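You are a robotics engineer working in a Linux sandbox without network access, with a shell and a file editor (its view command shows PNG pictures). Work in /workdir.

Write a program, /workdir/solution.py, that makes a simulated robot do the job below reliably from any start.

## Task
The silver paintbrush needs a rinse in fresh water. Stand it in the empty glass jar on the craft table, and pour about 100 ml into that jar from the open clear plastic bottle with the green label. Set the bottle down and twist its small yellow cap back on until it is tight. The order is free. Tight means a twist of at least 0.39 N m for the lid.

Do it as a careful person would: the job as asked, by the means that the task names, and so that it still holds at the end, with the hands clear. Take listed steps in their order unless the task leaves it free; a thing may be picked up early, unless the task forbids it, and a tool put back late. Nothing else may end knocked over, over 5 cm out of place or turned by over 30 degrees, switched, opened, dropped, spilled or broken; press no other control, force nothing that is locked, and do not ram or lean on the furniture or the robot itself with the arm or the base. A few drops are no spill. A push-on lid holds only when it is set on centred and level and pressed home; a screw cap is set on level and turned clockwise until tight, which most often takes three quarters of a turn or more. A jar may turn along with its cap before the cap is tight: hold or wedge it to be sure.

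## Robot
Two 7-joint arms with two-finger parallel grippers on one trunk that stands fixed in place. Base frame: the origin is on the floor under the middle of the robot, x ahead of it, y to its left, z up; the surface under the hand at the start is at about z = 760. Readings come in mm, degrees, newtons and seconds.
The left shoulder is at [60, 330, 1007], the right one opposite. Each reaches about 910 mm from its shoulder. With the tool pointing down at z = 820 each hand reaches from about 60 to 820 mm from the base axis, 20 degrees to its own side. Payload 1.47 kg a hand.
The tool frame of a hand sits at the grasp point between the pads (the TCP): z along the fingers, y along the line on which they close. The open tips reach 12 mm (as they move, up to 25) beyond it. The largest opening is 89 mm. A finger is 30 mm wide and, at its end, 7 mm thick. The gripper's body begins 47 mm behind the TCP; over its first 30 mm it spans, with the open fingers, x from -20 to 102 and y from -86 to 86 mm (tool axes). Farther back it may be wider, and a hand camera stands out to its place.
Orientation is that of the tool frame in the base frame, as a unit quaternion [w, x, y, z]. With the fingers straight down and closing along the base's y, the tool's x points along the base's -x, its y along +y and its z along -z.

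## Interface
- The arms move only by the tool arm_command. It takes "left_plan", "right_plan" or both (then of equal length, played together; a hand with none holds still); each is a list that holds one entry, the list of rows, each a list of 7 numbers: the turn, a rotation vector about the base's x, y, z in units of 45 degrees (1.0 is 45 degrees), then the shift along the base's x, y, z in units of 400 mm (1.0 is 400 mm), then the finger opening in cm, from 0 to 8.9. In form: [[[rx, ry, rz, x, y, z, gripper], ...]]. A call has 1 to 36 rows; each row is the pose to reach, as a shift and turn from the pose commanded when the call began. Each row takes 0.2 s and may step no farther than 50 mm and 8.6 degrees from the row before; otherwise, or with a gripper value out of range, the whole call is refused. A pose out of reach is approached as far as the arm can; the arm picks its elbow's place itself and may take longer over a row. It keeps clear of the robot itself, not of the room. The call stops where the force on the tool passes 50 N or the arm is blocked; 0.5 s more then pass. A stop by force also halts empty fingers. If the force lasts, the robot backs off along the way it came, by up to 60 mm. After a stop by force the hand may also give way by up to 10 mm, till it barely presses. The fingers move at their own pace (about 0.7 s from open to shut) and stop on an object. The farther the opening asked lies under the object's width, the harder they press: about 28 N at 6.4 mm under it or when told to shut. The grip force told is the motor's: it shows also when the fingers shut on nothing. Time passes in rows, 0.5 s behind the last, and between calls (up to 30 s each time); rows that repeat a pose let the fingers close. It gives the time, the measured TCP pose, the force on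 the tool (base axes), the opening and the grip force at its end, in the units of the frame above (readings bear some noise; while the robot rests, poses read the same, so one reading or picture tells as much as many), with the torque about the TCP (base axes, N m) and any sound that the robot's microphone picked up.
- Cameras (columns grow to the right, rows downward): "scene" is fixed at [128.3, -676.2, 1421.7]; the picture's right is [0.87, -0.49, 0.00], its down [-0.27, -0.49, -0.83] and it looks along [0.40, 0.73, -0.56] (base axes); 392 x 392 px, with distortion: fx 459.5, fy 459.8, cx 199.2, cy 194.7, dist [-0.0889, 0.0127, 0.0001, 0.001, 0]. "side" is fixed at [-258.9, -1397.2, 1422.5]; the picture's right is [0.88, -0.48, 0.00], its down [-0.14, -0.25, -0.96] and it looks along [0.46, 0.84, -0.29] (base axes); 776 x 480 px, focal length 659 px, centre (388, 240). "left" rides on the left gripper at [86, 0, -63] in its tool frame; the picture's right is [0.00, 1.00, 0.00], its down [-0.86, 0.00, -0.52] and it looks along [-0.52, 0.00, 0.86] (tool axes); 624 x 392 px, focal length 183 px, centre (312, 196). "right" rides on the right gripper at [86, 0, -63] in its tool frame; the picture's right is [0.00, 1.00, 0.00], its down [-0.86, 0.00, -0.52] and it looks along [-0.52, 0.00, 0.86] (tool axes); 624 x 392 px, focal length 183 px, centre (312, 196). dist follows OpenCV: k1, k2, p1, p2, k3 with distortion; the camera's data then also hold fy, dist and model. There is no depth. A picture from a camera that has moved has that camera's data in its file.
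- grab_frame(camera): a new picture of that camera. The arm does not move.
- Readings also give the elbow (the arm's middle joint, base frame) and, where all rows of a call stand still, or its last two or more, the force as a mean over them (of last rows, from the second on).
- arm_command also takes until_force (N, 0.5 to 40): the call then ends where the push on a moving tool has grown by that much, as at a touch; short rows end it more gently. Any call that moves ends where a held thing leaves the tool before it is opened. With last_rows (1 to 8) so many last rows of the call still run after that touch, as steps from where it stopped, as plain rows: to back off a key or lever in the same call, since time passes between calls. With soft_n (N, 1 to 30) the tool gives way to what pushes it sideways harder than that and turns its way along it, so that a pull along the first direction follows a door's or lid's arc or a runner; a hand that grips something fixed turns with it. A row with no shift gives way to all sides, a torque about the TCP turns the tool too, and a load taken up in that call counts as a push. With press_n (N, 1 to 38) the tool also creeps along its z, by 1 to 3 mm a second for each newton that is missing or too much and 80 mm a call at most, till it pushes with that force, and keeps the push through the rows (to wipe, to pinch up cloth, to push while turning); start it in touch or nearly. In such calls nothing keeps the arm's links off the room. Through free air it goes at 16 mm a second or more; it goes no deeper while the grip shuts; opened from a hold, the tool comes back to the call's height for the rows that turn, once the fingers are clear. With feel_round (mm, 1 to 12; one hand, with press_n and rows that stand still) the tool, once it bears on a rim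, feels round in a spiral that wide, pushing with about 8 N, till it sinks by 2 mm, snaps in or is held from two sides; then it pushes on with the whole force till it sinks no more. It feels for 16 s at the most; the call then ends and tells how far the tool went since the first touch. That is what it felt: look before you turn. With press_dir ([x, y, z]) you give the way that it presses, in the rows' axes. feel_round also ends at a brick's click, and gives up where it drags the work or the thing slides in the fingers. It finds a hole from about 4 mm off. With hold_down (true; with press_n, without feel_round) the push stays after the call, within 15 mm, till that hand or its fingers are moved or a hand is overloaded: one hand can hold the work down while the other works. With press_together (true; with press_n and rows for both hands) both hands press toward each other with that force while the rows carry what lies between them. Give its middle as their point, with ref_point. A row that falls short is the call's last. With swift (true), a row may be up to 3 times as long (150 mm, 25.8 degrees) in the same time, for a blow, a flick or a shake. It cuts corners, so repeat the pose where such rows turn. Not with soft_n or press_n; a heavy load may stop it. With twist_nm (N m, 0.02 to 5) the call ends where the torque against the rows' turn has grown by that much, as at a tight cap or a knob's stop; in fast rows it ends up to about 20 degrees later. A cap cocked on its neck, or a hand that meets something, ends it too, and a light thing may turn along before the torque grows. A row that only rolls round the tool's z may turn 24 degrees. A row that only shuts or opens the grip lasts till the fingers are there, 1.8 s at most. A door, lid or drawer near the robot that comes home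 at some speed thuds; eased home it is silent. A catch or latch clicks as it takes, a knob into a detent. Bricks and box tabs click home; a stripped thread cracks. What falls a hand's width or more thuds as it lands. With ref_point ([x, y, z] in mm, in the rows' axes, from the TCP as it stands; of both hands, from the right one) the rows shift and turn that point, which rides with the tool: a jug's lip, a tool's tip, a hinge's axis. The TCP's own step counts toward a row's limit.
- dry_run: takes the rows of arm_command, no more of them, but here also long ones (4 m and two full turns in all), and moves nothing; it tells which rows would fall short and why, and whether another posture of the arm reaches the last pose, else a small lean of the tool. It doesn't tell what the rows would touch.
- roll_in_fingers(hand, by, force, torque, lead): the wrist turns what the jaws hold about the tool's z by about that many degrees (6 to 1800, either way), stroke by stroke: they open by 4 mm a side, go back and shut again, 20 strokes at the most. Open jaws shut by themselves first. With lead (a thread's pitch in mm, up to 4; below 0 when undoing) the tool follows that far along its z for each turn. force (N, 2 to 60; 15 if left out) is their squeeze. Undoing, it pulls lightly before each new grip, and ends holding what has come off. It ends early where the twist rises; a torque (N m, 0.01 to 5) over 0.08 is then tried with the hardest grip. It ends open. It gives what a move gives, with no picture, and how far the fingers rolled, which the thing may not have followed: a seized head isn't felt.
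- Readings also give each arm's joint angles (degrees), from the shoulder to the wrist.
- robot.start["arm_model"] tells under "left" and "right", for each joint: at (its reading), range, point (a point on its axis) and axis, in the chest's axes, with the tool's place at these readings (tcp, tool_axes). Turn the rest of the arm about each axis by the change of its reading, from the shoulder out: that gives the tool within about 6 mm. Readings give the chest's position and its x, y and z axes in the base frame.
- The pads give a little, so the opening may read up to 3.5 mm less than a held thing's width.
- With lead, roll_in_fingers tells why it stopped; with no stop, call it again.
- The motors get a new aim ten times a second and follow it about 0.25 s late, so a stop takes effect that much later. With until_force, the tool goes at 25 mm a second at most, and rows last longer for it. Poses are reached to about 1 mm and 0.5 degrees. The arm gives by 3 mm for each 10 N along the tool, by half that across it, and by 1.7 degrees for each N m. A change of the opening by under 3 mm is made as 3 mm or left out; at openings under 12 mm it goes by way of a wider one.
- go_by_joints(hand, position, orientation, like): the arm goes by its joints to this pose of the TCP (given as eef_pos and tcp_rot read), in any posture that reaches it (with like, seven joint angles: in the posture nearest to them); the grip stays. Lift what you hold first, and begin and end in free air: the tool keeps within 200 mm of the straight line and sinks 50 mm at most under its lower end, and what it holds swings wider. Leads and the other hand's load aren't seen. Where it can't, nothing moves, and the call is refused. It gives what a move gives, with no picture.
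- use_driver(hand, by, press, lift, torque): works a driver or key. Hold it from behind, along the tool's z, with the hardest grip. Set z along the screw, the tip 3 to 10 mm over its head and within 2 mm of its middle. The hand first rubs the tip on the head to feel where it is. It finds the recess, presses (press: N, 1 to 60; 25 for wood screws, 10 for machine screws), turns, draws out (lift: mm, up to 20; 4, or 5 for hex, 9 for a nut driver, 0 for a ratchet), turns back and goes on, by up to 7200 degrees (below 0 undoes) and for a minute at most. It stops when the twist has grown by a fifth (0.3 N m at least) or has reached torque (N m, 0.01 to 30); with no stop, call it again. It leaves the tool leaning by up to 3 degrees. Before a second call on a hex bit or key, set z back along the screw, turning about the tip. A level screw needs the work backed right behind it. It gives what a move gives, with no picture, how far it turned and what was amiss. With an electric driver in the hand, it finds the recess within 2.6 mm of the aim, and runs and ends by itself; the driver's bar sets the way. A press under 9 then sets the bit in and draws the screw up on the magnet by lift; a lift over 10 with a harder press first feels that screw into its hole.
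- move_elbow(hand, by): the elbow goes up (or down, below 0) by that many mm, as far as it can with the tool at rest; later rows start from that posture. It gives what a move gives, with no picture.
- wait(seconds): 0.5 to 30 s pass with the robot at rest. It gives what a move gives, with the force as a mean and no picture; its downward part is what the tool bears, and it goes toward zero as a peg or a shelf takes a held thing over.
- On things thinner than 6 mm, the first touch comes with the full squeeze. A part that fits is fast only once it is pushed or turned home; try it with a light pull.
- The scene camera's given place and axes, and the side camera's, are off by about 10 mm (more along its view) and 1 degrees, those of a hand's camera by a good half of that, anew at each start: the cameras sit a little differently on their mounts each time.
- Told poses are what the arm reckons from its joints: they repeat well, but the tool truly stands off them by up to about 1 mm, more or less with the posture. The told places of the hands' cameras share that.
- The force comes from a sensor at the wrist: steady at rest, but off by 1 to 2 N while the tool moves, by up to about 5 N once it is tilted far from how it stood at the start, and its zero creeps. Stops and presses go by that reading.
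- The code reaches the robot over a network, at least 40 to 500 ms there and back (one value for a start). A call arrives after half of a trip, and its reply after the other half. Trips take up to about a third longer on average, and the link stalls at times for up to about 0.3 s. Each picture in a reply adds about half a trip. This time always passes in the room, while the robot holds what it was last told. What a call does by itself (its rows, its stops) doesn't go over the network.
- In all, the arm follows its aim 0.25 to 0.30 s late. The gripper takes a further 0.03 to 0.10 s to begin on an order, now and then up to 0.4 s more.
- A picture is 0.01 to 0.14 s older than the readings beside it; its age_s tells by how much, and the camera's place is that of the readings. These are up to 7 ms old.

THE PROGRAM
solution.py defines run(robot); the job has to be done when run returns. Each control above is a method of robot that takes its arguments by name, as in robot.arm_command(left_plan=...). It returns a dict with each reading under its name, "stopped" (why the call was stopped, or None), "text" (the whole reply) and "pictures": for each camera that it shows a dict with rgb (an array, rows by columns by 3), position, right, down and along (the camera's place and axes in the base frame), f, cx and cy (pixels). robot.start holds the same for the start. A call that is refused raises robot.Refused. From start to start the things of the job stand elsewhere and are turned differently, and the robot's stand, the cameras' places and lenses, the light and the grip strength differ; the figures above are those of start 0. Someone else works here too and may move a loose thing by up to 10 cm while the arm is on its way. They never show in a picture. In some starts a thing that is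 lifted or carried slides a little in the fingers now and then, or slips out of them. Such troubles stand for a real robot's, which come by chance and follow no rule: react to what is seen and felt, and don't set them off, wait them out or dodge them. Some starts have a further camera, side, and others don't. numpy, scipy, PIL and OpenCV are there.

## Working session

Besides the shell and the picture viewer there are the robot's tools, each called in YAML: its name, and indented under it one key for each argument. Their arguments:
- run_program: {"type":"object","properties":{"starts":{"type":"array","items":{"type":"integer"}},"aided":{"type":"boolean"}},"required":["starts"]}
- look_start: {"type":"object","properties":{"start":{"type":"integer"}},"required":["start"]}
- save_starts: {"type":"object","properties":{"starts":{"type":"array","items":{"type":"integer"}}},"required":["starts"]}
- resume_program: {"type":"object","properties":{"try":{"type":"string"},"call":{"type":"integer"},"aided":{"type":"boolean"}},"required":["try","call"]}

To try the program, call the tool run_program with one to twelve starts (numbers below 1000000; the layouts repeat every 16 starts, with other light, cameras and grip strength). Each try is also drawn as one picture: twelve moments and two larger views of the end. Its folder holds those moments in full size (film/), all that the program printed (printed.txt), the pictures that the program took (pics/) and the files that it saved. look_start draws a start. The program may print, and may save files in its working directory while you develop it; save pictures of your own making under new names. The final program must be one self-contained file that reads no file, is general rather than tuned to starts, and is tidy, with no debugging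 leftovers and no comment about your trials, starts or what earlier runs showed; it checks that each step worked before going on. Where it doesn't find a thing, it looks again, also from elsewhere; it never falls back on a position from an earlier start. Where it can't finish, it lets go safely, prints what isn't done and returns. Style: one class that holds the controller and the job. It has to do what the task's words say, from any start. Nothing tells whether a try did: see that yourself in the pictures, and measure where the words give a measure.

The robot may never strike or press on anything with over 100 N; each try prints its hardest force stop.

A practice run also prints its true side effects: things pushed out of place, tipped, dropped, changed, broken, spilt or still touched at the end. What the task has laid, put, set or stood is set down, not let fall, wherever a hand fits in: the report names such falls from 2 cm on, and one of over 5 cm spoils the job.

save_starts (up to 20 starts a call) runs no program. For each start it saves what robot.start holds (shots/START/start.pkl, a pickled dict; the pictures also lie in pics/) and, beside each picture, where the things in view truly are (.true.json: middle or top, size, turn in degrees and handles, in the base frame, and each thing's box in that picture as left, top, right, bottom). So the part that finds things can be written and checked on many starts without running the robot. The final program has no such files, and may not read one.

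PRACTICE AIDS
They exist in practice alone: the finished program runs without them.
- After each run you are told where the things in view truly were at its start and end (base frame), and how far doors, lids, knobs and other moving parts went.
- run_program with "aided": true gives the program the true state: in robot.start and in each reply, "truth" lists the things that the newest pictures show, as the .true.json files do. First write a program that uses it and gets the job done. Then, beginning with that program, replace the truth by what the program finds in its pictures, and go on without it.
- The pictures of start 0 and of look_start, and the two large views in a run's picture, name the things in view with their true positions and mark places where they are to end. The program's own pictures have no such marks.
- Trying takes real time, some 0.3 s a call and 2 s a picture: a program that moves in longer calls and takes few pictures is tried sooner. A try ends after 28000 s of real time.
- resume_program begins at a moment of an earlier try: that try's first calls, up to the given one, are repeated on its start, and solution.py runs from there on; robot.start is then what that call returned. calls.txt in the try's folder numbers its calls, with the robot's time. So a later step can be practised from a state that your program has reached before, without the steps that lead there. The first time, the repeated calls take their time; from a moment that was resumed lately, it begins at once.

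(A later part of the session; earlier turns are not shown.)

```bash
cd /workdir/dev; wc -l core.py cam.py see.py job.py; cat mk.sh; cat core.py
```

```text
  550 core.py
   60 cam.py
  208 see.py
  321 job.py
 1139 total
#!/bin/bash
cd /workdir/dev
if [ "$1" = final ]; then cat core.py cam.py see.py job.py > ../solution.py; else cat core.py cam.py see.py job.py ${1:-wrap_log.py} > ../solution.py; fi
python -m py_compile ../solution.py && wc -l ../solution.py
"""Pour 100 ml of water into the jar, cap the bottle and stand the paintbrush in the jar.

Lengths are in mm, angles in degrees unless said otherwise, and a pose is (position, axes).
"""
import re
from functools import partial
from itertools import product

import cv2
import numpy as np
from scipy.ndimage import gaussian_filter, map_coordinates
from scipy.optimize import least_squares
from scipy.spatial.distance import cdist
from scipy.spatial.transform import Rotation

UP = np.array([0.0, 0.0, 1.0])
SIDE = {"left": 1, "right": -1}
OTHER = {"left": "right", "right": "left"}
TABLE = 760.0
OPEN = 89.0
TIP = 25.3

# The things of the job.
DOSE = 100.0
BOTTLE_OUTLINE = ([0, 130, 187, 194, 195, 202, 203, 213], [32, 32, 13, 13, 16, 16, 13, 13])
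LIP_HEIGHT, LIP_RADIUS, COLLAR_HEIGHT = 213.0, 12.0, 198.2
CAP_HEIGHT, CAP_RADIUS, SEAT = 13.0, 16.0, 6.5
JAR_HEIGHT, JAR_RADIUS, JAR_FLOOR = 100.0, 39.5, 4.3
ML_PER_MM, ML_PER_NEWTON = 5.0, 102.0
POUR_READY = 56.0
TIGHT = 0.5
ATTEMPTS = 15
BRUSH_LENGTH = 213.0
SOLIDS = {"bottle": [(33, 145), (25, 170), (18, 218)], "jar": [(44, 101)]}

# How well a thing must fit a picture near its last place, how well anywhere, and the search step.
FITS = {"jar": (0.4, 0.64, 8), "bottle": (0.45, 0.6, 3), "capped": (0.3, 0.42, 4),
        "cap": (0.25, 0.4, 6), "brush": (0.45, 0.72, None)}
TABLE_MIDDLE, TABLE_REACH = np.array([480.0, 0.0, TABLE]), (310, 600)
LOOKOUTS = [(470, 100), (470, -100), (330, 260), (330, -260), (470, 360), (470, -360)]

# Balls (x, y, z, radius) that fill a hand, in its tool frame.
HAND = np.array([
    [0, 36, -72, 24], [0, -36, -72, 24], [0, 0, -72, 26], [0, 22, -105, 36], [0, -22, -105, 36],
    [0, 0, -140, 43], [0, 0, -175, 45], [0, 0, -212, 48], [0, 0, -250, 50],
    [-45, 0, -115, 26], [87, 0, -64, 20], [62, 0, -100, 15]], float)
FINGER = np.array([[7, 4, 12, 9], [-7, 4, 12, 9], [0, 8, -12, 15], [0, 20, -32, 15]], float)

# Balls that fill the arms' pedestals and the mast, in the base frame.
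TRUNK = np.array([[60, 330 * side, z, 75] for side in (1, -1) for z in (800, 900, 1000)]
                 + [[-100, 0, z, 50] for z in range(800, 1500, 80)], float)

# The hand camera's nominal mount, and the outline of one open finger, in the tool frame.
MOUNT = np.array([86.2, 0.0, -63.2])
MOUNT_AXES = np.array([[0, 1, 0], [-0.8563, 0, -0.5165], [-0.5165, 0, 0.8563]])
FINGER_EDGES = np.array([
    [[-14.44, -44.4, 6.6], [-14.44, -44.4, -20.4]], [[10.3, -44.4, 10.9], [-9.7, -44.4, 10.9]],
    [[15.88, -49.3, 9.8], [15.88, -46, 9.8]], [[15.88, -51.2, -2.4], [15.88, -51.2, 7.6]],
    [[8.54, -57.71, -24.4], [8.54, -57.71, -9.4]], [[8.96, -73.3, -44.4], [8.96, -67.33, -38.4]]])


def unit(v):
    return v / np.linalg.norm(v, axis=-1, keepdims=True)


def heading(angle):
    a = np.radians(angle)
    return np.stack([np.cos(a), np.sin(a), np.zeros_like(a)], -1)


def turn(axis, angle):
    return Rotation.from_rotvec(unit(axis) * np.radians(angle)).as_matrix()


def axes(along, camera_side):
    """Tool axes with the fingers along one direction and the camera toward another."""
    z = unit(along)
    x = unit(camera_side - z * (camera_side @ z))
    return np.column_stack([x, np.cross(z, x), z])


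def sample(image, uv):
    return map_coordinates(image, [uv[..., 1], uv[..., 0]], order=1, mode="nearest")


def project(view, points):
    local = (points - view["place"]) @ view["axes"].T
    return view["centre"] + view["f"] * local[..., :2] / np.maximum(local[..., 2:], 1e-3)


def strongest_rise(image, spots, normals, reach):
    """Where, within reach along each normal, the image rises most steeply, and by how much."""
    steps = np.arange(-reach - 1, reach + 1.01, 0.25)
    profiles = sample(image, spots[:, None] + steps[:, None] * normals[:, None])
    rises, steps = profiles[:, 8:] - profiles[:, :-8], steps[4:-4]
    weights = np.maximum(rises - 0.6 * rises.max(1, keepdims=True), 0)
    weights *= np.abs(steps - steps[rises.argmax(1), None]) < 1.7
    return weights @ steps / (weights.sum(1) + 1e-9), rises.max(1)


class BrushRinser:
    def __init__(self, robot):
        self.robot = robot
        self.now = robot.start
        self.aim = {hand: self.pose(hand) for hand in SIDE}
        self.opening = {hand: self.now[hand + "_gripper_width"] for hand in SIDE}
        self.model = robot.start["arm_model"]
        self.chest = np.array(robot.start["chest position"])
        self.mount_error = {hand: np.zeros(6) for hand in SIDE}
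        self.camera_shift = {}
        for hand in SIDE:
            place, tool = self.pose(hand)
            told = robot.start["pictures"][hand]["position"]
            self.camera_shift[hand] = place + tool @ MOUNT - told
        self.at = {}
        self.unsure = {"jar", "bottle", "cap", "brush"}
        self.brush_along, self.brush_views = None, []
        self.poured = 0.0
        self.capped = False
        self.cap_flipped = False
        self.turned = 0.0
        self.exits = {}
        self.bumps, self.poor_views = [], []
        self.variety = 0.0
        self.dice = np.random.default_rng(0)

    # ---------------------------------------------------------------- moving

    def call(self, control, **arguments):
        reply = getattr(self.robot, control)(**arguments)
        if "t" in reply:
            self.now = reply
        return reply

    def pose(self, hand):
        tool = Rotation.from_quat(self.now[hand + "_tcp_rot"], scalar_first=True).as_matrix()
        return np.array(self.now[hand + "_eef_pos"], float), tool

    def joints(self, hand):
        return np.radians(self.now[hand + "_joint angles"])

    def width(self, hand):
        return self.now[hand + "_gripper_width"]

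    def rows(self, hand, poses, origin):
        return [[*Rotation.from_matrix(tool @ origin[1].T).as_rotvec(degrees=True) / 45,
                 *(place - origin[0]) / 400, self.opening[hand] / 10] for place, tool in poses]

    def move(self, hand, poses, step=45.0, swing=8.0, **stops):
        """Go through the poses in straight lines; tell whether the move ran to its end."""
        way = [self.aim[hand]]
        for place, tool in poses:
            start, start_tool = way[-1]
            spin = Rotation.from_matrix(tool @ start_tool.T).as_rotvec()
            count = int(max(np.linalg.norm(place - start) / step,
                            np.degrees(np.linalg.norm(spin)) / swing)) + 1
            way += [(start + (place - start) * k / count,
                     Rotation.from_rotvec(spin * k / count).as_matrix() @ start_tool)
                    for k in range(1, count + 1)]
        for first in range(1, len(way), 36):
            part = way[first:first + 36]
            plan = {hand + "_plan": [self.rows(hand, part, self.aim[hand])]}
            if self.call("arm_command", **plan, **stops)["stopped"]:
                self.aim[hand] = self.pose(hand)
                return False
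            arrived = np.linalg.norm(self.pose(hand)[0] - part[-1][0]) < 6
            self.aim[hand] = part[-1] if arrived else self.pose(hand)
        return True

    def go(self, hand, poses, **pace):
        """A move through free air, which has to arrive."""
        if not self.move(hand, poses, **pace):
            raise RuntimeError(f"the {hand} hand was stopped: {self.now['stopped']}")
        if np.linalg.norm(self.aim[hand][0] - poses[-1][0]) > 1:
            raise RuntimeError(f"the {hand} hand fell short")

    def descend(self, hand, pose):
        """Go down among the things, ready to stop at a touch; later ways keep off such a spot."""
        if not self.move(hand, [pose], step=25, until_force=10):
            self.bumps.append([*self.aim[hand][0], 25])
            raise RuntimeError(f"the {hand} hand met something on its way down")

    def touch(self, hand, place, force):
        """Feel toward a place until the hand is held up twice at one spot; tell whether it was."""
        for count in range(5):
            start = self.aim[hand][0]
            if self.move(hand, [(place, self.aim[hand][1])], step=4, until_force=force):
                return False
            if count and np.linalg.norm(self.aim[hand][0] - start) < 4:
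                break
        return True

    def shifted(self, hand, shift):
        return self.aim[hand][0] + shift, self.aim[hand][1]

    def grip(self, hand, opening):
        self.opening[hand] = opening
        self.move(hand, [self.aim[hand]])
        return self.width(hand)

    # ---------------------------------------------------------------- planning

    def chain(self, hand, q):
        """TCP, tool axes, joint points and joint axes for many postures (radians) at once."""
        model = self.model[hand]
        spin = np.tile(np.eye(3), (len(q), 1, 1))
        shift = np.tile(self.chest, (len(q), 1))
        points, hinges = [], []
        for angle, point, axis in zip((q - np.radians(model["at"])).T,
                                      np.array(model["point"]), unit(np.array(model["axis"]))):
            points.append(spin @ point + shift)
            hinges.append(spin @ axis)
            spin = spin @ Rotation.from_rotvec(angle[:, None] * axis).as_matrix()
            shift = points[-1] - spin @ point
        return (spin @ model["tcp"] + shift, spin @ np.transpose(model["tool_axes"]),
                np.stack(points, 1), np.stack(hinges, 1))

    def solve(self, hand, q, places, tools, rounds, centring=0.0):
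        """Postures near q that reach the poses by the least joint motion, and what is missed."""
        low, high = np.radians(self.model[hand]["range"]).T
        for _ in range(rounds):
            tcp, tool, points, hinges = self.chain(hand, q)
            spin = Rotation.from_matrix(tools @ tool.transpose(0, 2, 1)).as_rotvec()
            miss = np.concatenate([(places - tcp) / 300, spin], 1)
            rates = np.concatenate([np.cross(hinges, tcp[:, None] - points) / 300, hinges], 2)
            pull = -centring * ((2 * q - low - high) / (high - low)) ** 5
            rest = miss - np.einsum("nji,nj->ni", rates, pull)
            gram = rates.transpose(0, 2, 1) @ rates + 1e-3 * np.eye(6)
            change = pull + (rates @ np.linalg.solve(gram, rest[..., None]))[..., 0]
            change /= np.maximum(1, np.abs(change).max(1, keepdims=True) / 0.4)
            q = np.clip(q + change, low, high)
        return q, np.abs(miss).max(1)

    def balls(self, hand, q, opening):
        """Centres and radii of balls that fill fingers, hand, forearm and upper arm."""
        tcp, tool, points, hinges = self.chain(hand, q)
        finger = FINGER + [0, opening / 2, 0, 0]
        parts = np.vstack([finger, finger * [1, -1, 1, 1], HAND])
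        near = tcp[:, None] + parts[:, :3] @ tool.transpose(0, 2, 1)
        shoulder, elbow, wrist = points[:, 1], points[:, 3], points[:, 5]
        bend = elbow + (wrist - elbow) * 0.05
        bend = wrist + hinges[:, 4] * np.sum((bend - wrist) * hinges[:, 4], 1, keepdims=True)
        arm = [wrist + (bend - wrist) * k for k in (0, 0.2, 0.4, 0.6, 0.8)]
        arm += [elbow + (shoulder - elbow) * k for k in (0, 0.3, 0.6)]
        radii = np.r_[parts[:, 3], 56, 52, 52, 55, 62, 85, 75, 75]
        return np.concatenate([near, np.stack(arm, 1)], 1), radii

    def arm_balls(self, hand, posture):
        centres, radii = self.balls(hand, posture[None], self.opening[hand])
        return np.column_stack([centres[0], radii])

    def clearance(self, hand, q, opening, robot_balls, things, load=None):
        """Least distance of each posture from table, far furniture, things and robot."""
        centres, radii = self.balls(hand, q, opening)
        out = np.hypot(centres[..., 0], centres[..., 1])
        height = centres[..., 2] - TABLE
        clutter = np.interp(out, [480, 540, 600, 760, 800], [5, 15, 22, 28, 65])
        gaps = [3 * (height - radii - clutter)[:, 2 * len(FINGER):],
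                np.where(height + radii > 440, 780, 880) - out - radii]
        if load is not None:
            centres = np.concatenate([load[..., :3], centres], 1)
            radii = np.r_[load[0, :, 3], radii]
        for name in things:
            out = np.linalg.norm(centres[..., :2] - self.at[name][:2], axis=-1)
            for radius, top in SOLIDS[name]:
                over = np.maximum(centres[..., 2] - TABLE - top, 0)
                gaps.append(np.hypot(np.maximum(out - radius, 0), over) - radii)
        gaps += [(cdist(centres[:, k], robot_balls[:, :3]) - robot_balls[:, 3]).min(1, keepdims=True) - radius
                 for k, radius in enumerate(radii[:-2])]
        return np.min([gap.min(1) for gap in gaps], 0)

    def plan(self, hand, options, opening, things, keep_off=()):
        """Rank the options, each a way through poses, with the posture to begin it in.

        An option may carry a load (balls in the tool frame) from its pose number "loaded" on.
        """
        current = self.joints(hand)
        low, high = np.radians(self.model[hand]["range"]).T
        robot_balls = np.vstack([TRUNK, self.arm_balls(OTHER[hand], self.joints(OTHER[hand])),
                                 *keep_off, *self.bumps])
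        places = np.array([[pose[0] for pose in option["way"]] for option in options])
        tools = np.array([[pose[1] for pose in option["way"]] for option in options])
        loads = np.array([option.get("load", [[0, 0, -100, 1]]) for option in options], float)

        _, firsts, entry = np.unique(np.c_[places[:, 0], tools[:, 0].reshape(-1, 9)].round(3),
                                     axis=0, return_index=True, return_inverse=True)
        seeds = np.array([current] + [np.radians([base, 10, 0, 110, roll, 80, spin])
                                      for base in (-40, 40) for roll in (-100, 0, 100)
                                      for spin in (-120, 0, 120)])
        goal = np.repeat(firsts, len(seeds))
        q = np.tile(seeds, (len(firsts), 1))
        q, _ = self.solve(hand, q, places[goal, 0], tools[goal, 0], 20, centring=0.25)
        q, miss = self.solve(hand, q, places[goal, 0], tools[goal, 0], 4)
        grouped = q.reshape(len(firsts), len(seeds), 7)
        alike = np.abs(grouped[:, :, None] - grouped[:, None]).max(-1) < 0.35
        alike &= (miss < 0.01).reshape(len(firsts), 1, len(seeds))
        miss[np.tril(alike, -1).any(-1).ravel()] = 1
        everything = [name for name in SOLIDS if name in self.at]
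        start_gap = self.clearance(hand, current[None], self.opening[hand], robot_balls, everything)
        for share in np.linspace(0.1, 1, 10):
            left = np.flatnonzero(miss < 0.01)
            if not len(left):
                return []
            gap = self.clearance(hand, current + share * (q[left] - current), self.opening[hand],
                                 robot_balls, everything)
            miss[left[gap < min(20, start_gap[0] - 2)]] = 1
        pick = (entry.reshape(-1, 1) * len(seeds) + np.arange(len(seeds))).ravel()
        which = np.repeat(np.arange(len(options)), len(seeds))
        q, miss = q[pick], miss[pick]

        q, which = q[miss < 0.01], which[miss < 0.01]
        postures = q[:, None]
        worst = np.tile([1e3, 1e3, 0.0], (len(q), 1))
        for leg in range(1, places.shape[1]):
            shift = places[:, leg] - places[:, leg - 1]
            spin = Rotation.from_matrix(tools[:, leg] @ tools[:, leg - 1].transpose(0, 2, 1)).as_rotvec()
            size = np.maximum(np.linalg.norm(shift, axis=1) / 40, np.linalg.norm(spin, axis=1) / 0.17)
            count = int(size[which].max(initial=0)) + 1
            for k in range(1, count + 1):
                if not len(q):
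                    return []
                place = (places[:, leg - 1] + shift * k / count)[which]
                tool = (Rotation.from_rotvec(spin * k / count).as_matrix() @ tools[:, leg - 1])[which]
                before = q
                q, miss = self.solve(hand, q, place, tool, 3)
                load = None
                if leg > options[0].get("loaded", np.inf):
                    load = loads[which]
                    load[..., :3] = place[:, None] + load[..., :3] @ tool.transpose(0, 2, 1)
                gap = self.clearance(hand, q, opening, robot_balls, things, load)
                slack = np.degrees(np.minimum(q - low, high - q))
                slack[:, 3] = np.minimum(slack[:, 3], np.degrees(q[:, 3]) - 32)
                rate = np.abs(q - before).max(1) / np.maximum(size[which] / count, 0.1)
                worst = np.c_[np.minimum(worst[:, 0], gap), np.minimum(worst[:, 1], slack.min(1)),
                              np.maximum(worst[:, 2], rate)]
                fine = (miss < 0.01) & (gap > 1) & (slack.min(1) > 2)
                q, which, postures, worst = q[fine], which[fine], postures[fine], worst[fine]
            postures = np.concatenate([postures, q[:, None]], 1)
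        cost = (6 * np.maximum(0, 1 - worst[:, 0] / 30) ** 2 + 4 * np.maximum(0, 1 - worst[:, 1] / 25) ** 2
                + 3 * worst[:, 2] + 0.12 * np.abs(postures[:, 0] - current).sum(1)
                + self.dice.uniform(0, self.variety, len(q)))
        for spot in self.poor_views:
            cost += 2 * np.any(np.linalg.norm(places + tools @ MOUNT - spot, axis=-1) < 70, 1)[which]
        ranked = [dict(options[i], hand=hand, postures=on_the_way, cost=c + options[i].get("cost", 0))
                  for i, on_the_way, c in zip(which, postures, cost)]
        return sorted(ranked, key=lambda plan: plan["cost"])

    @staticmethod
    def least_cost(plans):
        return min([plan["cost"] for plan in plans], default=np.inf)

    def enter(self, plans):
        """Take up the first pose of the best plan that the robot agrees to; return that plan."""
        for plan in sorted(plans, key=lambda plan: plan["cost"])[:8]:
            hand, way = plan["hand"], plan["way"]
            quaternion = Rotation.from_matrix(way[0][1]).as_quat(scalar_first=True)
            try:
                self.call("go_by_joints", hand=hand, position=way[0][0].tolist(),
                          orientation=quaternion.tolist(), like=np.degrees(plan["postures"][0]).tolist())
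            except self.robot.Refused:
                continue
            self.aim[hand] = way[0]
            if self.now["stopped"]:
                self.aim[hand] = self.pose(hand)
                raise RuntimeError(f"the {hand} hand was stopped: {self.now['stopped']}")
            trial = {hand + "_plan": [self.rows(hand, way[1:], way[0])]}
            if "fall short" not in self.call("dry_run", **trial)["text"]:
                return plan
        raise RuntimeError("no clear way was found")

    def park_pose(self, hand):
        side = SIDE[hand]
        return np.array([310.0, 420.0 * side, 1150.0]), axes(-UP - 0.45 * heading(90 * side), heading(180))

    def park(self, hand):
        pose = self.park_pose(hand)
        if np.linalg.norm(self.aim[hand][0] - pose[0]) > 5:
            self.enter(self.plan(hand, [{"way": [pose, pose]}], self.opening[hand], []))

    # ---------------------------------------------------------------- ways

    def bottle_way(self, angle, stations=((85, 250), (62, 115))):
        """From stations (behind, above) to a grip round the bottle, with the fingers nearly level."""
        ahead = heading(angle)
        tool = axes(ahead - 0.12 * UP, UP)
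        hold = self.at["bottle"] + 82 * UP + 5 * ahead
        return [(hold - behind * ahead + above * UP, tool) for behind, above in (*stations, (0, 0))]

    def pour_pose(self, angle, tilt):
        """The pose that tips the bottle forward with its lip low over the jar's middle."""
        ahead = heading(angle)
        back = np.interp(tilt, [0, 45, 85], [60, 2, 6])
        heights = np.arange(LIP_HEIGHT + 1)
        along, across = heights - LIP_HEIGHT, np.interp(heights, *BOTTLE_OUTLINE) - LIP_RADIUS
        sin, cos = np.sin(np.radians(tilt)), np.cos(np.radians(tilt))
        spare = np.interp(tilt, [0, 40, 70], [40, 30, 14])
        floor = np.interp(along * sin + across * cos - back, [-100, -52], [55, JAR_HEIGHT + spare])
        lip = self.at["jar"] - back * ahead + np.max(floor - along * cos + across * sin) * UP
        tip = turn(np.cross(UP, ahead), tilt)
        reach = (LIP_HEIGHT - 82) * UP + (LIP_RADIUS - 5) * ahead
        return lip - tip @ reach, tip @ axes(ahead - 0.12 * UP, UP)

    def pour_plans(self):
        options = []
        pours = {angle: [self.pour_pose(angle, tilt) for tilt in (0, 25, 50, 75, 100)]
                 for angle in range(0, 360, 15)}
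        for angle in range(0, 360, 15):
            way = self.bottle_way(angle)
            hold, tool = way[-1]
            load = [[*tool.T @ (self.at["bottle"] + height * UP - hold), radius]
                    for height, radius in ((30, 33), (75, 33), (120, 33), (160, 22))]
            for swing in range(-150, 151, 15):
                options.append({
                    "way": way + [(hold + 140 * UP, tool)] + pours[(angle + swing) % 360],
                    "approach": partial(self.bottle_way, angle), "load": load, "loaded": 2,
                    "angle": angle + swing, "cost": abs(swing) / 150})
        return [plan for hand in SIDE for plan in self.plan(hand, options, OPEN, ["jar"])]

    @staticmethod
    def view_way(target, azimuth, elevation, distance, roll):
        """Down to a pose that aims the hand's camera at the target."""
        along = -unit(heading(azimuth) + np.tan(np.radians(elevation)) * UP)
        tool = turn(along, roll) @ axes(along, UP) @ axes(MOUNT_AXES[2], -MOUNT_AXES[1]).T
        place = target - distance * along - tool @ MOUNT
        return [(np.r_[place[:2], max(place[2], TABLE + 290)], tool), (place, tool)]

    def watch_plans(self, work, things):
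        """Ways for the free hand to a view of the jar from the side, clear of the working arm."""
        jar, ahead = self.at["jar"], heading(work["angle"])
        keep_off = [self.arm_balls(work["hand"], posture) for posture in work["postures"][-5:]]
        keep_off += [[*jar - 115 * ahead + 130 * UP, 75], [*jar - 45 * ahead + 150 * UP, 50]]
        options = [{"way": self.view_way(jar + 35 * UP, work["angle"] + aside, elevation, distance, roll),
                    "cost": distance / 50 + elevation / 10}
                   for aside, elevation, distance, roll
                   in product(range(-125, 126, 25), (28, 42, 56), (190, 260, 350, 450), (0, 75, -75, 180))]
        return self.plan(OTHER[work["hand"]], options, OPEN, things, keep_off)

    def hold_plans(self, hand, twist):
        """Ways to hold the bottle that leave room for the other hand's twist."""
        approaches = [partial(self.bottle_way, angle, ((behind, 250), (85, 45)))
                      for angle, behind in product(range(0, 360, 15), (85, 125, 170))]
        keep_off = [self.arm_balls(twist["hand"], twist["postures"][-1])[2 * len(FINGER):]]
        options = [{"way": way(), "approach": way} for way in approaches]
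        return self.plan(hand, options, OPEN, ["jar"], keep_off)

    @staticmethod
    def leaning(angle, lean):
        """Tool axes that point down, with the hand leaning toward the side of its camera."""
        side = heading(angle)
        return axes(-UP - np.tan(np.radians(lean)) * side, side)

    def cap_grip(self, underside, angle, lean):
        tool = self.leaning(angle, lean)
        rise = 1.5 + 7.5 * abs(np.sin(np.radians(2 * lean)))
        return underside + rise * UP - TIP * tool[:, 2], tool

    @staticmethod
    def from_above(hold, tool, height):
        top = np.r_[(hold - 100 * tool[:, 2])[:2], TABLE + height]
        return [(top, tool), (hold - 45 * tool[:, 2], tool), (hold, tool)]

    def cap_way(self, angle, lean):
        return self.from_above(*self.cap_grip(self.at["cap"], angle, lean), 290)

    def over_neck(self, angle, lean, rise):
        return self.cap_grip(self.at["bottle"] + (LIP_HEIGHT + rise) * UP, angle, lean)

    def cap_plans(self, goal, hands):
        """Ways to pick the cap up and to carry it to the goal, the place of its underside."""
        options = []
        for angle, lean, swing in product(range(0, 360, 15), (0, 12, 24, -15, -30), (0, 45, -45)):
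            way = self.cap_way(angle, lean)
            hold, tool = way[-1]
            over = self.cap_grip(goal, angle + swing, lean)
            clear = np.r_[(hold - 25 * tool[:, 2])[:2], over[0][2]]
            options.append({
                "way": way + [(clear, tool), over], "approach": partial(self.cap_way, angle, lean),
                "angle": angle + swing, "lean": lean, "cost": abs(lean) / 6 + abs(swing) / 200})
        return [plan for hand in hands for plan in self.plan(hand, options, 50, list(SOLIDS))]

    def twist_way(self, angle):
        return self.from_above(*self.over_neck(angle, 0, -SEAT), 340)

    def twist_plans(self, hand):
        options = [{"way": self.twist_way(angle), "approach": partial(self.twist_way, angle)}
                   for angle in range(0, 360, 15)]
        return self.plan(hand, options, 50, ["jar"])

    def quarter_turn(self, angle, upright):
        """Poses that take the cap by a corner of the pads, tip it by 90 degrees and put it back."""
        pinch = np.array([0, 0, TIP - 4] if upright else [-11, 0, TIP - 3])
        heights = (CAP_RADIUS, 12) if upright else (CAP_HEIGHT / 2, CAP_RADIUS + 3)
        poses = []
        for lean, height in ((-56, heights[0]), (-50, 32), (-11, 32), (28, 32), (34, heights[1])):
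            tool = self.leaning(angle, lean)
            poses.append((self.at["cap"] + height * UP - tool @ pinch, tool))
        return poses

    def flip_way(self, angle):
        return self.from_above(*self.quarter_turn(angle, False)[0], 270)

    def flip_plans(self):
        options = []
        for angle in range(0, 360, 15):
            way = self.flip_way(angle) + self.quarter_turn(angle, False)[1:]
            options.append({"way": way + self.from_above(*way[-1], 290)[1::-1], "angle": angle,
                            "approach": partial(self.flip_way, angle)})
        return [plan for hand in SIDE for plan in self.plan(hand, options, 50, list(SOLIDS))]

    def brush_way(self, lean, roll, side, rise, pull):
        """Down to a pinch of the brush's handle, clear of the lamp above it."""
        end, along = self.at["brush"], self.brush_along
        level = unit(along * [1, 1, 0])
        tool = turn(level, roll) @ axes(-UP + np.tan(np.radians(lean)) * level, -side * level)
        spot = end + 55 * along
        sink = 15 * abs(tool[2, 0]) + 22 * abs(tool[2, 1])
        tips = max(spot[2] - 9, TABLE + 1.5 + sink)
        hold = spot + tool[:, 2] * ((tips - spot[2]) / tool[2, 2] - TIP)
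        top = np.r_[(hold + pull)[:2], TABLE + 310]
        return [(place, tool) for place in (top, hold + rise * UP, hold + 70 * UP, hold)]

    def brush_in(self, pose):
        """The tip and the direction of the lying brush in the frame of a pose."""
        end, along = self.at["brush"], self.brush_along
        return pose[1].T @ (end + BRUSH_LENGTH * along - pose[0]), pose[1].T @ along

    def stand_way(self, tip, along, angle):
        """Into the jar and away, with a brush whose tip and direction are given in the tool frame."""
        out = -heading(angle)
        poses = []
        for lean, across, height in ((20, -10, 245), (20, -10, 120), (24, -22, 35), (31, -31, -8)):
            down = -np.sin(np.radians(lean)) * out - np.cos(np.radians(lean)) * UP
            tool = axes(down, out) @ axes(along, np.array([0.0, 0.0, 1.0])).T
            poses.append((self.at["jar"] + across * out + height * UP - tool @ tip, tool))
        place, tool = poses[-1]
        return poses + [(place - 45 * tool[:, 2], tool), (place - 60 * tool[:, 2] + 190 * UP, tool)]

    def brush_plans(self, hand):
        inward = unit((np.array([60, 330 * SIDE[hand], 0]) - self.at["brush"]) * [1, 1, 0])
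        options = []
        for lean, roll, side, (rise, pull) in product(
                (0, 15, 30, -15), (0, 12, -12), (1, -1), ((240, 60), (200, 120), (130, 190))):
            approach = partial(self.brush_way, lean, roll, side, rise, pull * inward)
            way = approach()
            tip, along = self.brush_in(way[-1])
            load = [[*tip - along * k, 6] for k in range(0, 220, 35)]
            options += [{"way": way + way[1::-1] + self.stand_way(tip, along, angle), "approach": approach,
                         "load": load, "loaded": 3, "angle": angle, "cost": abs(lean) / 30 + abs(roll) / 8}
                        for angle in range(0, 360, 20)]
        return self.plan(hand, options, 30, ["bottle"])
```

```bash
cd /workdir/dev; cat cam.py see.py
```

```text
    # ---------------------------------------------------------------- cameras

    def calibrate(self, hand, picture):
        """Find how a hand's camera sits on its mount, from the outline of the open fingers."""
        grey = picture["rgb"].mean(2)
        starts, ends = FINGER_EDGES[:, :1], FINGER_EDGES[:, 1:]
        points = (starts + np.linspace(0, 1, 8)[:, None] * (ends - starts)).reshape(-1, 3)
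        ways = np.repeat((ends - starts)[:, 0], 8, 0)
        points, ways = np.r_[points, points * [1, -1, 1]], np.r_[ways, ways * [-1, 1, -1]]

        def pixels(shift, spin, spots=points):
            view = {"place": MOUNT, "axes": Rotation.from_rotvec(spin, degrees=True).as_matrix() @ MOUNT_AXES,
                    "f": picture["f"], "centre": np.array([picture["cx"], picture["cy"]]) - 0.5}
            return project(view, spots - shift)

        error = np.zeros(6)
        normals = unit(pixels(0, error[3:], points + 0.01 * ways) - pixels(0, error[3:])) @ [[0, -1], [1, 0]]
        steps = np.arange(-21, 22, 1.5)
        shifts = np.array(list(product(steps[3:-3], steps[3:-3], steps))) @ MOUNT_AXES
        spots, shades = pixels(shifts[:, None], error[3:]), np.log(gaussian_filter(grey, 1) + 10)
        contrast = sample(shades, spots + 3 * normals) - sample(shades, spots - 3 * normals)
        error[:3] = shifts[np.clip(contrast, -0.6, 0.6).mean(1).argmax()]

        for reach in (5, 2.5, 2.5):
            spots = pixels(error[:3], error[3:])
            offsets, rises = strongest_rise(gaussian_filter(grey, 0.7), spots, normals, reach)
            edges = spots + offsets[:, None] * normals
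            seen = (rises > 8) & (spots[:, 1] < len(grey) - 4)

            def misses(guess):
                miss = np.sum((pixels(guess[:3], guess[3:]) - edges) * normals, 1) * seen / 0.5
                return np.r_[np.sign(miss) * np.sqrt(np.log1p(miss ** 2)), guess / [5, 5, 7, 0.4, 0.4, 0.4]]

            error = least_squares(misses, error).x
        self.mount_error[hand] = error

    def view(self, hand, picture):
        """A picture's brightness and colours, with the true place and axes of its camera."""
        told = np.array([picture["right"], picture["down"], picture["along"]])
        error = self.mount_error[hand]
        logs = np.log(picture["rgb"].astype(np.float32) + 8)
        light = logs.mean(2)
        colour = logs - light[..., None]
        greyish = (np.abs(colour).max(2) < 0.15) & (light > 4.2) & (light < 5.45)
        if greyish.mean() > 0.01:
            colour -= np.median(colour[greyish], 0)
        green = gaussian_filter(colour[..., 1] - colour[..., 0], 0.7)
        yellow = gaussian_filter(colour[..., 1] - colour[..., 2], 0.6)
        golden = np.interp(-green / np.maximum(yellow, 0.1), [0.03, 0.1, 0.4, 0.6], [0, 1, 1, 0])
        plain = (np.interp(np.hypot(green, yellow), [0.1, 0.25], [1, 0])
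                 * np.interp(light - np.median(light), [-0.4, -0.15], [0, 1]))
        return {"place": picture["position"] + self.camera_shift[hand] + told.T @ MOUNT_AXES @ error[:3],
                "axes": Rotation.from_rotvec(error[3:], degrees=True).as_matrix() @ told,
                "f": picture["f"], "centre": np.array([picture["cx"], picture["cy"]]) - 0.5,
                "light": light, "white": gaussian_filter(logs.min(2), 0.5), "green": green, "yellow": yellow, "plain": plain,
                "gold": golden * np.clip((yellow - 0.1) / 0.6, 0, 1)}

    def look(self, hand):
        return self.view(hand, self.call("grab_frame", camera=hand)["pictures"][hand])

    # ---------------------------------------------------------------- finding things

    @staticmethod
    def read(view, layer, points):
        """A layer of the view at points in the room; not a number outside the picture."""
        uv = project(view, points)
        return map_coordinates(view[layer], [uv[..., 1], uv[..., 0]], order=1, cval=np.nan)

    @staticmethod
    def outline(view, places, radius, low, high):
        """Points round the silhouettes of upright cylinders."""
        toward = view["place"] - places
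        facing = np.degrees(np.arctan2(toward[:, 1:2], toward[:, :1]))
        seen = np.degrees(np.arccos(np.minimum(radius / np.hypot(toward[:, :1], toward[:, 1:2]), 1)))
        arc, side = np.linspace(-0.9, 0.9, 10), np.linspace(0.2, 0.8, 3)
        angles = facing + np.hstack([seen * arc, 180 + (180 - seen) * arc, seen * np.repeat([1, -1], 3)])
        heights = low + (high - low) * np.r_[0 * arc, 0 * arc + 1, side, side]
        return places[:, None] + radius * heading(angles) + heights[:, None] * UP

    def edge(self, view, layer, places, radius, low, high, margin):
        """A layer just inside and just outside the silhouettes of upright cylinders."""
        return [self.read(view, layer, self.outline(view, places, radius + m, low - m, high + m))
                for m in (-margin, margin)]

    def match_jar(self, view, places, margin):
        inside, outside = self.edge(view, "green", places, 41.5, 2, JAR_HEIGHT, margin)
        pale = np.interp(inside, [0.16, 0.25], [1, 0]) * np.interp(outside, [-0.15, -0.06], [0.4, 1])
        return np.nan_to_num(np.clip((inside - outside) / 0.07, -1, 1) * pale).mean(1)

    def match_gold(self, view, places, margin, low, high):
        inside, outside = self.edge(view, "yellow", places, CAP_RADIUS + 0.4, low, high, margin)
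        step = (inside - outside) / (np.abs(inside) + np.abs(outside) + 0.3)
        gold = self.read(view, "gold", self.outline(view, places, CAP_RADIUS - 4, low + 2, high - 1))
        return np.nan_to_num(step).mean(1) * np.minimum(3 * np.nan_to_num(gold).mean(1), 1)

    def match_cap(self, view, places, margin):
        around = np.nan_to_num(self.read(view, "light", self.outline(view, places, 25, 0, CAP_HEIGHT)))
        return self.match_gold(view, places, margin, 0, CAP_HEIGHT - 1.2) / (1 + 3 * around.std(1))

    def match_capped(self, view, places, margin):
        return self.match_gold(view, places, margin, COLLAR_HEIGHT - 2, LIP_HEIGHT + 5)

    def match_bottle(self, view, places, margin):
        """A thin yellow ring at the collar's height, best with a pale label below it."""
        circle = heading(np.arange(0, 360, 12))
        collar, *beside = (self.read(view, "yellow", places[:, None] + radius * circle + COLLAR_HEIGHT * UP)
                           for radius in (15, 19 + margin, 12 - margin))
        ring = np.nan_to_num(np.tanh((collar - np.maximum(*beside)) / 0.18)).mean(1)
        below, label, above = (self.read(view, "light", self.outline(view, places, 30, z, z)[:, 2:8])
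                               for z in (50, 90, 128))
        pale = np.nan_to_num(np.clip((label - np.maximum(below, above)) / 0.12, -1, 1)).mean(1)
        return ring * (1 + 0.4 * np.maximum(pale, 0))

    def best_place(self, match, views, middle, reach, coarse):
        """The place on the table where a thing fits the views best, and how well it fits."""
        for step in (coarse, coarse / 3, 0.4):
            xs, ys = (np.arange(-half, half + 0.01, step) for half in np.broadcast_to(reach, 2))
            places = middle + np.stack(np.meshgrid(xs, ys, 0), -1).reshape(-1, 3)
            fits = []
            for view in views:
                margin = max(0.7 * step, 1.2 * np.linalg.norm(middle - view["place"]) / view["f"])
                fits.append(np.concatenate([match(view, part, min(margin, 6))
                                            for part in np.array_split(places, len(places) // 5000 + 1)]))
            best = np.sum(np.maximum(fits, 0) ** (2 if step == coarse else 1), 0).argmax()
            middle, reach = places[best], 1.4 * step
        return middle, np.array(fits)[:, best]

    def match_brush(self, view, ends, alongs, margin):
        """A white ridge that starts as a point on a calm ground and thickens along its way."""
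        steps = np.r_[-14:0:4, 2:30:5, 35:141:7][:, None]
        points = ends[:, None] + steps * alongs[:, None]
        sideways = unit(np.cross(alongs, view["place"] - ends))[:, None]
        half = np.interp(steps, [0, 100], [1.3, 5.3])
        ridge = np.minimum(*(self.read(view, "white", points + side * np.maximum(half - margin, 0) * sideways)
                             - self.read(view, "white", points + side * (half + margin) * sideways)
                             for side in (1, -1)))
        ridge = np.nan_to_num(np.tanh(ridge / 0.08))
        point = ridge[:, 4:10].mean(1) - np.maximum(ridge[:, :4], 0).mean(1) / 2
        ground = np.hstack([self.read(view, "plain", points[:, :12:2] + k * sideways) for k in (-18, -9, 9, 18)])
        bare = np.nan_to_num(ground).mean(1) ** 2
        return np.sqrt(np.maximum(point, 0)) * ridge[:, 10:].mean(1) * (0.5 + 0.5 * bare)

    def best_brush(self, views, middle, reach, pitches):
        """The handle's end and the direction of the brush that fit best; the last view is searched."""
        def lying(end, yaw, pitch):
            return end, unit(heading(yaw) + np.tan(np.radians(pitch))[..., None] * UP)

        def fits(view, guesses):
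            margin = 1.2 * np.linalg.norm(middle - view["place"]) / view["f"]
            return np.concatenate([self.match_brush(view, *lying(part[:, :3], *part[:, 3:].T), margin)
                                   for part in np.array_split(guesses, len(guesses) // 10000 + 1)])

        view = views[-1]
        ridges = cv2.morphologyEx(view["white"], cv2.MORPH_TOPHAT, np.ones((7, 7)))
        ridges -= cv2.medianBlur(np.uint8(100 * np.minimum(ridges, 2)), 11) / 15
        pixels = np.argwhere(ridges > 0.04)[:, ::-1]
        rays = np.c_[(pixels - view["centre"]) / view["f"], np.ones(len(pixels))] @ view["axes"]
        ends = view["place"] + rays * (TABLE + 2 - view["place"][2]) / np.minimum(rays[:, 2:], -0.01)
        ends = ends[np.all(np.abs(ends - middle)[:, :2] < reach, 1)]
        ends = np.r_[ends[::len(ends) // 1500 + 1], [middle]]
        guesses = np.array([[*end, yaw, pitches[0]] for end in ends for yaw in range(0, 360, 3)])
        best = guesses[fits(view, guesses).argmax()]
        for step in (2, 1, 0.4):
            grid = np.arange(-2, 2.1) * step
            guesses = np.array([[*best[:3] + 3 * a * heading(best[3]) + b * heading(best[3] + 90), best[3] + c, pitch]
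                                for a, b, c, pitch in product(grid, grid, np.arange(-3, 3.1, 0.5) * step, pitches)])
            marks = np.array([fits(view, guesses) for view in views])
            best = guesses[marks.sum(0).argmax()]
        return *lying(best[:3], *best[3:]), marks[:, marks.sum(0).argmax()]

    def water_added(self, view, before, already):
        """The ml that came into the jar between two views from one place, or 0 if none shows.

        Water lights up the near wall evenly, from the former level to the present one, while
        its surface is dark or mirrors a light in patches.
        """
        toward = view["place"] - self.at["jar"]
        arc = heading(np.degrees(np.arctan2(toward[1], toward[0])) + np.arange(-46, 47, 2))
        heights = np.arange(-6, 80, 0.25)
        wall = self.at["jar"] + JAR_RADIUS * arc + heights[:, None, None] * UP
        change = sample(gaussian_filter(view["light"] - before["light"], 0.6), project(view, wall))
        shade = np.percentile(change, 20, axis=1)
        lit = np.cumsum(np.interp(shade - np.median(shade), [0.03, 0.1, 0.35, 0.45], [-1, 1, 1, -1]))
        former = np.abs(heights - JAR_FLOOR - already / ML_PER_MM + 1.5) < 4.5
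        low = np.argmin(np.where(former, lit, np.inf))
        return max(ML_PER_MM * (heights[low + lit[low:].argmax()] - heights[low]) - 4, 0)

    def shows_open_side(self, view):
        """A cap that lies open side up has a bright rim round a dark inside."""
        rim, inside = (self.read(view, "light", self.at["cap"] + CAP_HEIGHT * UP
                                 + radius * heading(np.arange(0, 360, 15))) for radius in (14.5, 8))
        return np.median(rim) - np.median(inside) > 0.15

    def bottle_has_slid(self, hand):
        """The collar fills much of the hand's own picture only once the bottle has slid far down."""
        return np.sum(self.look(hand)["gold"][:, 170:455] > 0.6) > 1000 or self.width(hand) < 55

    def brush_stands(self, view, before):
        """Tell whether a slim thing that leans from floor to rim has come into the jar."""
        change = dict(view, light=np.abs(view["light"] - before["light"]))
        out = heading(np.arange(0, 360, 3))[:, None]
        along = 72 * out + 98 * UP
        line = self.at["jar"] - 36 * out + JAR_FLOOR * UP + np.linspace(0.35, 1.3, 20)[:, None] * along
        sideways = 11 * unit(np.cross(along, view["place"] - line))
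        on, *off = (self.read(change, "light", line + k * sideways) for k in (0, 1, -1))
        return np.mean(on - np.maximum(*off) > 0.03, 1).max() > 0.5

    def locate(self, name, views, near):
        """Look for a thing near its last place or all over the table; tell whether it was seen."""
        middle, reach = (self.at[name], 125) if near else (TABLE_MIDDLE, TABLE_REACH)
        if name == "brush":
            place, along, fits = self.best_brush(views, middle, reach, [5])
            if fits.max() < FITS[name][not near]:
                return False
            same = near and np.linalg.norm(place - self.at[name]) < 30
            self.brush_views = (self.brush_views if same else []) + views
            if same:
                _, along, _ = self.best_brush(self.brush_views, place, 10, np.arange(0, 17, 1.5))
            self.brush_along = along
        else:
            kinds = [name] if name != "bottle" else ["capped", "bottle"][::1 if self.capped else -1]
            for kind in kinds[:1 if near else 2]:
                place, fits = self.best_place(getattr(self, "match_" + kind), views, middle, reach, FITS[kind][2])
                if fits.max() > FITS[kind][not near]:
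                    break
            else:
                return False
            if name == "bottle":
                self.capped = kind == "capped"
        self.at[name] = place
        self.unsure.discard(name)
        return True

    def find(self, *names):
        """Look for the things whose places are in doubt, from one lookout after another."""
        for name in [name for name in names if name in self.unsure]:
            last = self.at.get(name, TABLE_MIDDLE)
            for spot in sorted(LOOKOUTS, key=lambda spot: np.linalg.norm(spot - last[:2])):
                hand = "left" if spot[1] > 0 else "right"
                options = [{"way": [(np.r_[spot, TABLE + 310], self.leaning(180 + swing, 0))] * 2,
                            "cost": abs(swing) / 20} for swing in range(-60, 61, 30)]
                plans = self.plan(hand, options, OPEN, [])
                if plans:
                    self.enter(plans)
                    view = self.look(hand)
                    self.park(hand)
                    if self.locate(name, [view], False):
                        break
            else:
                raise LookupError(f"the {name} is nowhere to be seen")
            if name == "cap":
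                self.cap_flipped = self.shows_open_side(view)

    def confirm(self, hand, name):
        """Look at a thing once more and refine its place, which must still suit the plan."""
        view, before = self.look(hand), self.at[name]
        seen = self.locate(name, [view], True)
        if not seen:
            self.poor_views.append(view["place"])
        if not seen or np.linalg.norm(self.at[name] - before) > (30 if name == "brush" else 12):
            self.unsure.add(name)
            raise RuntimeError(f"the {name} is not where it was")
        if name == "cap" and np.linalg.norm(view["place"] - before) < 240:
            expected, self.cap_flipped = self.cap_flipped, self.shows_open_side(view)
            if self.cap_flipped != expected:
                raise RuntimeError("the cap lies the other way up")
        return view
```

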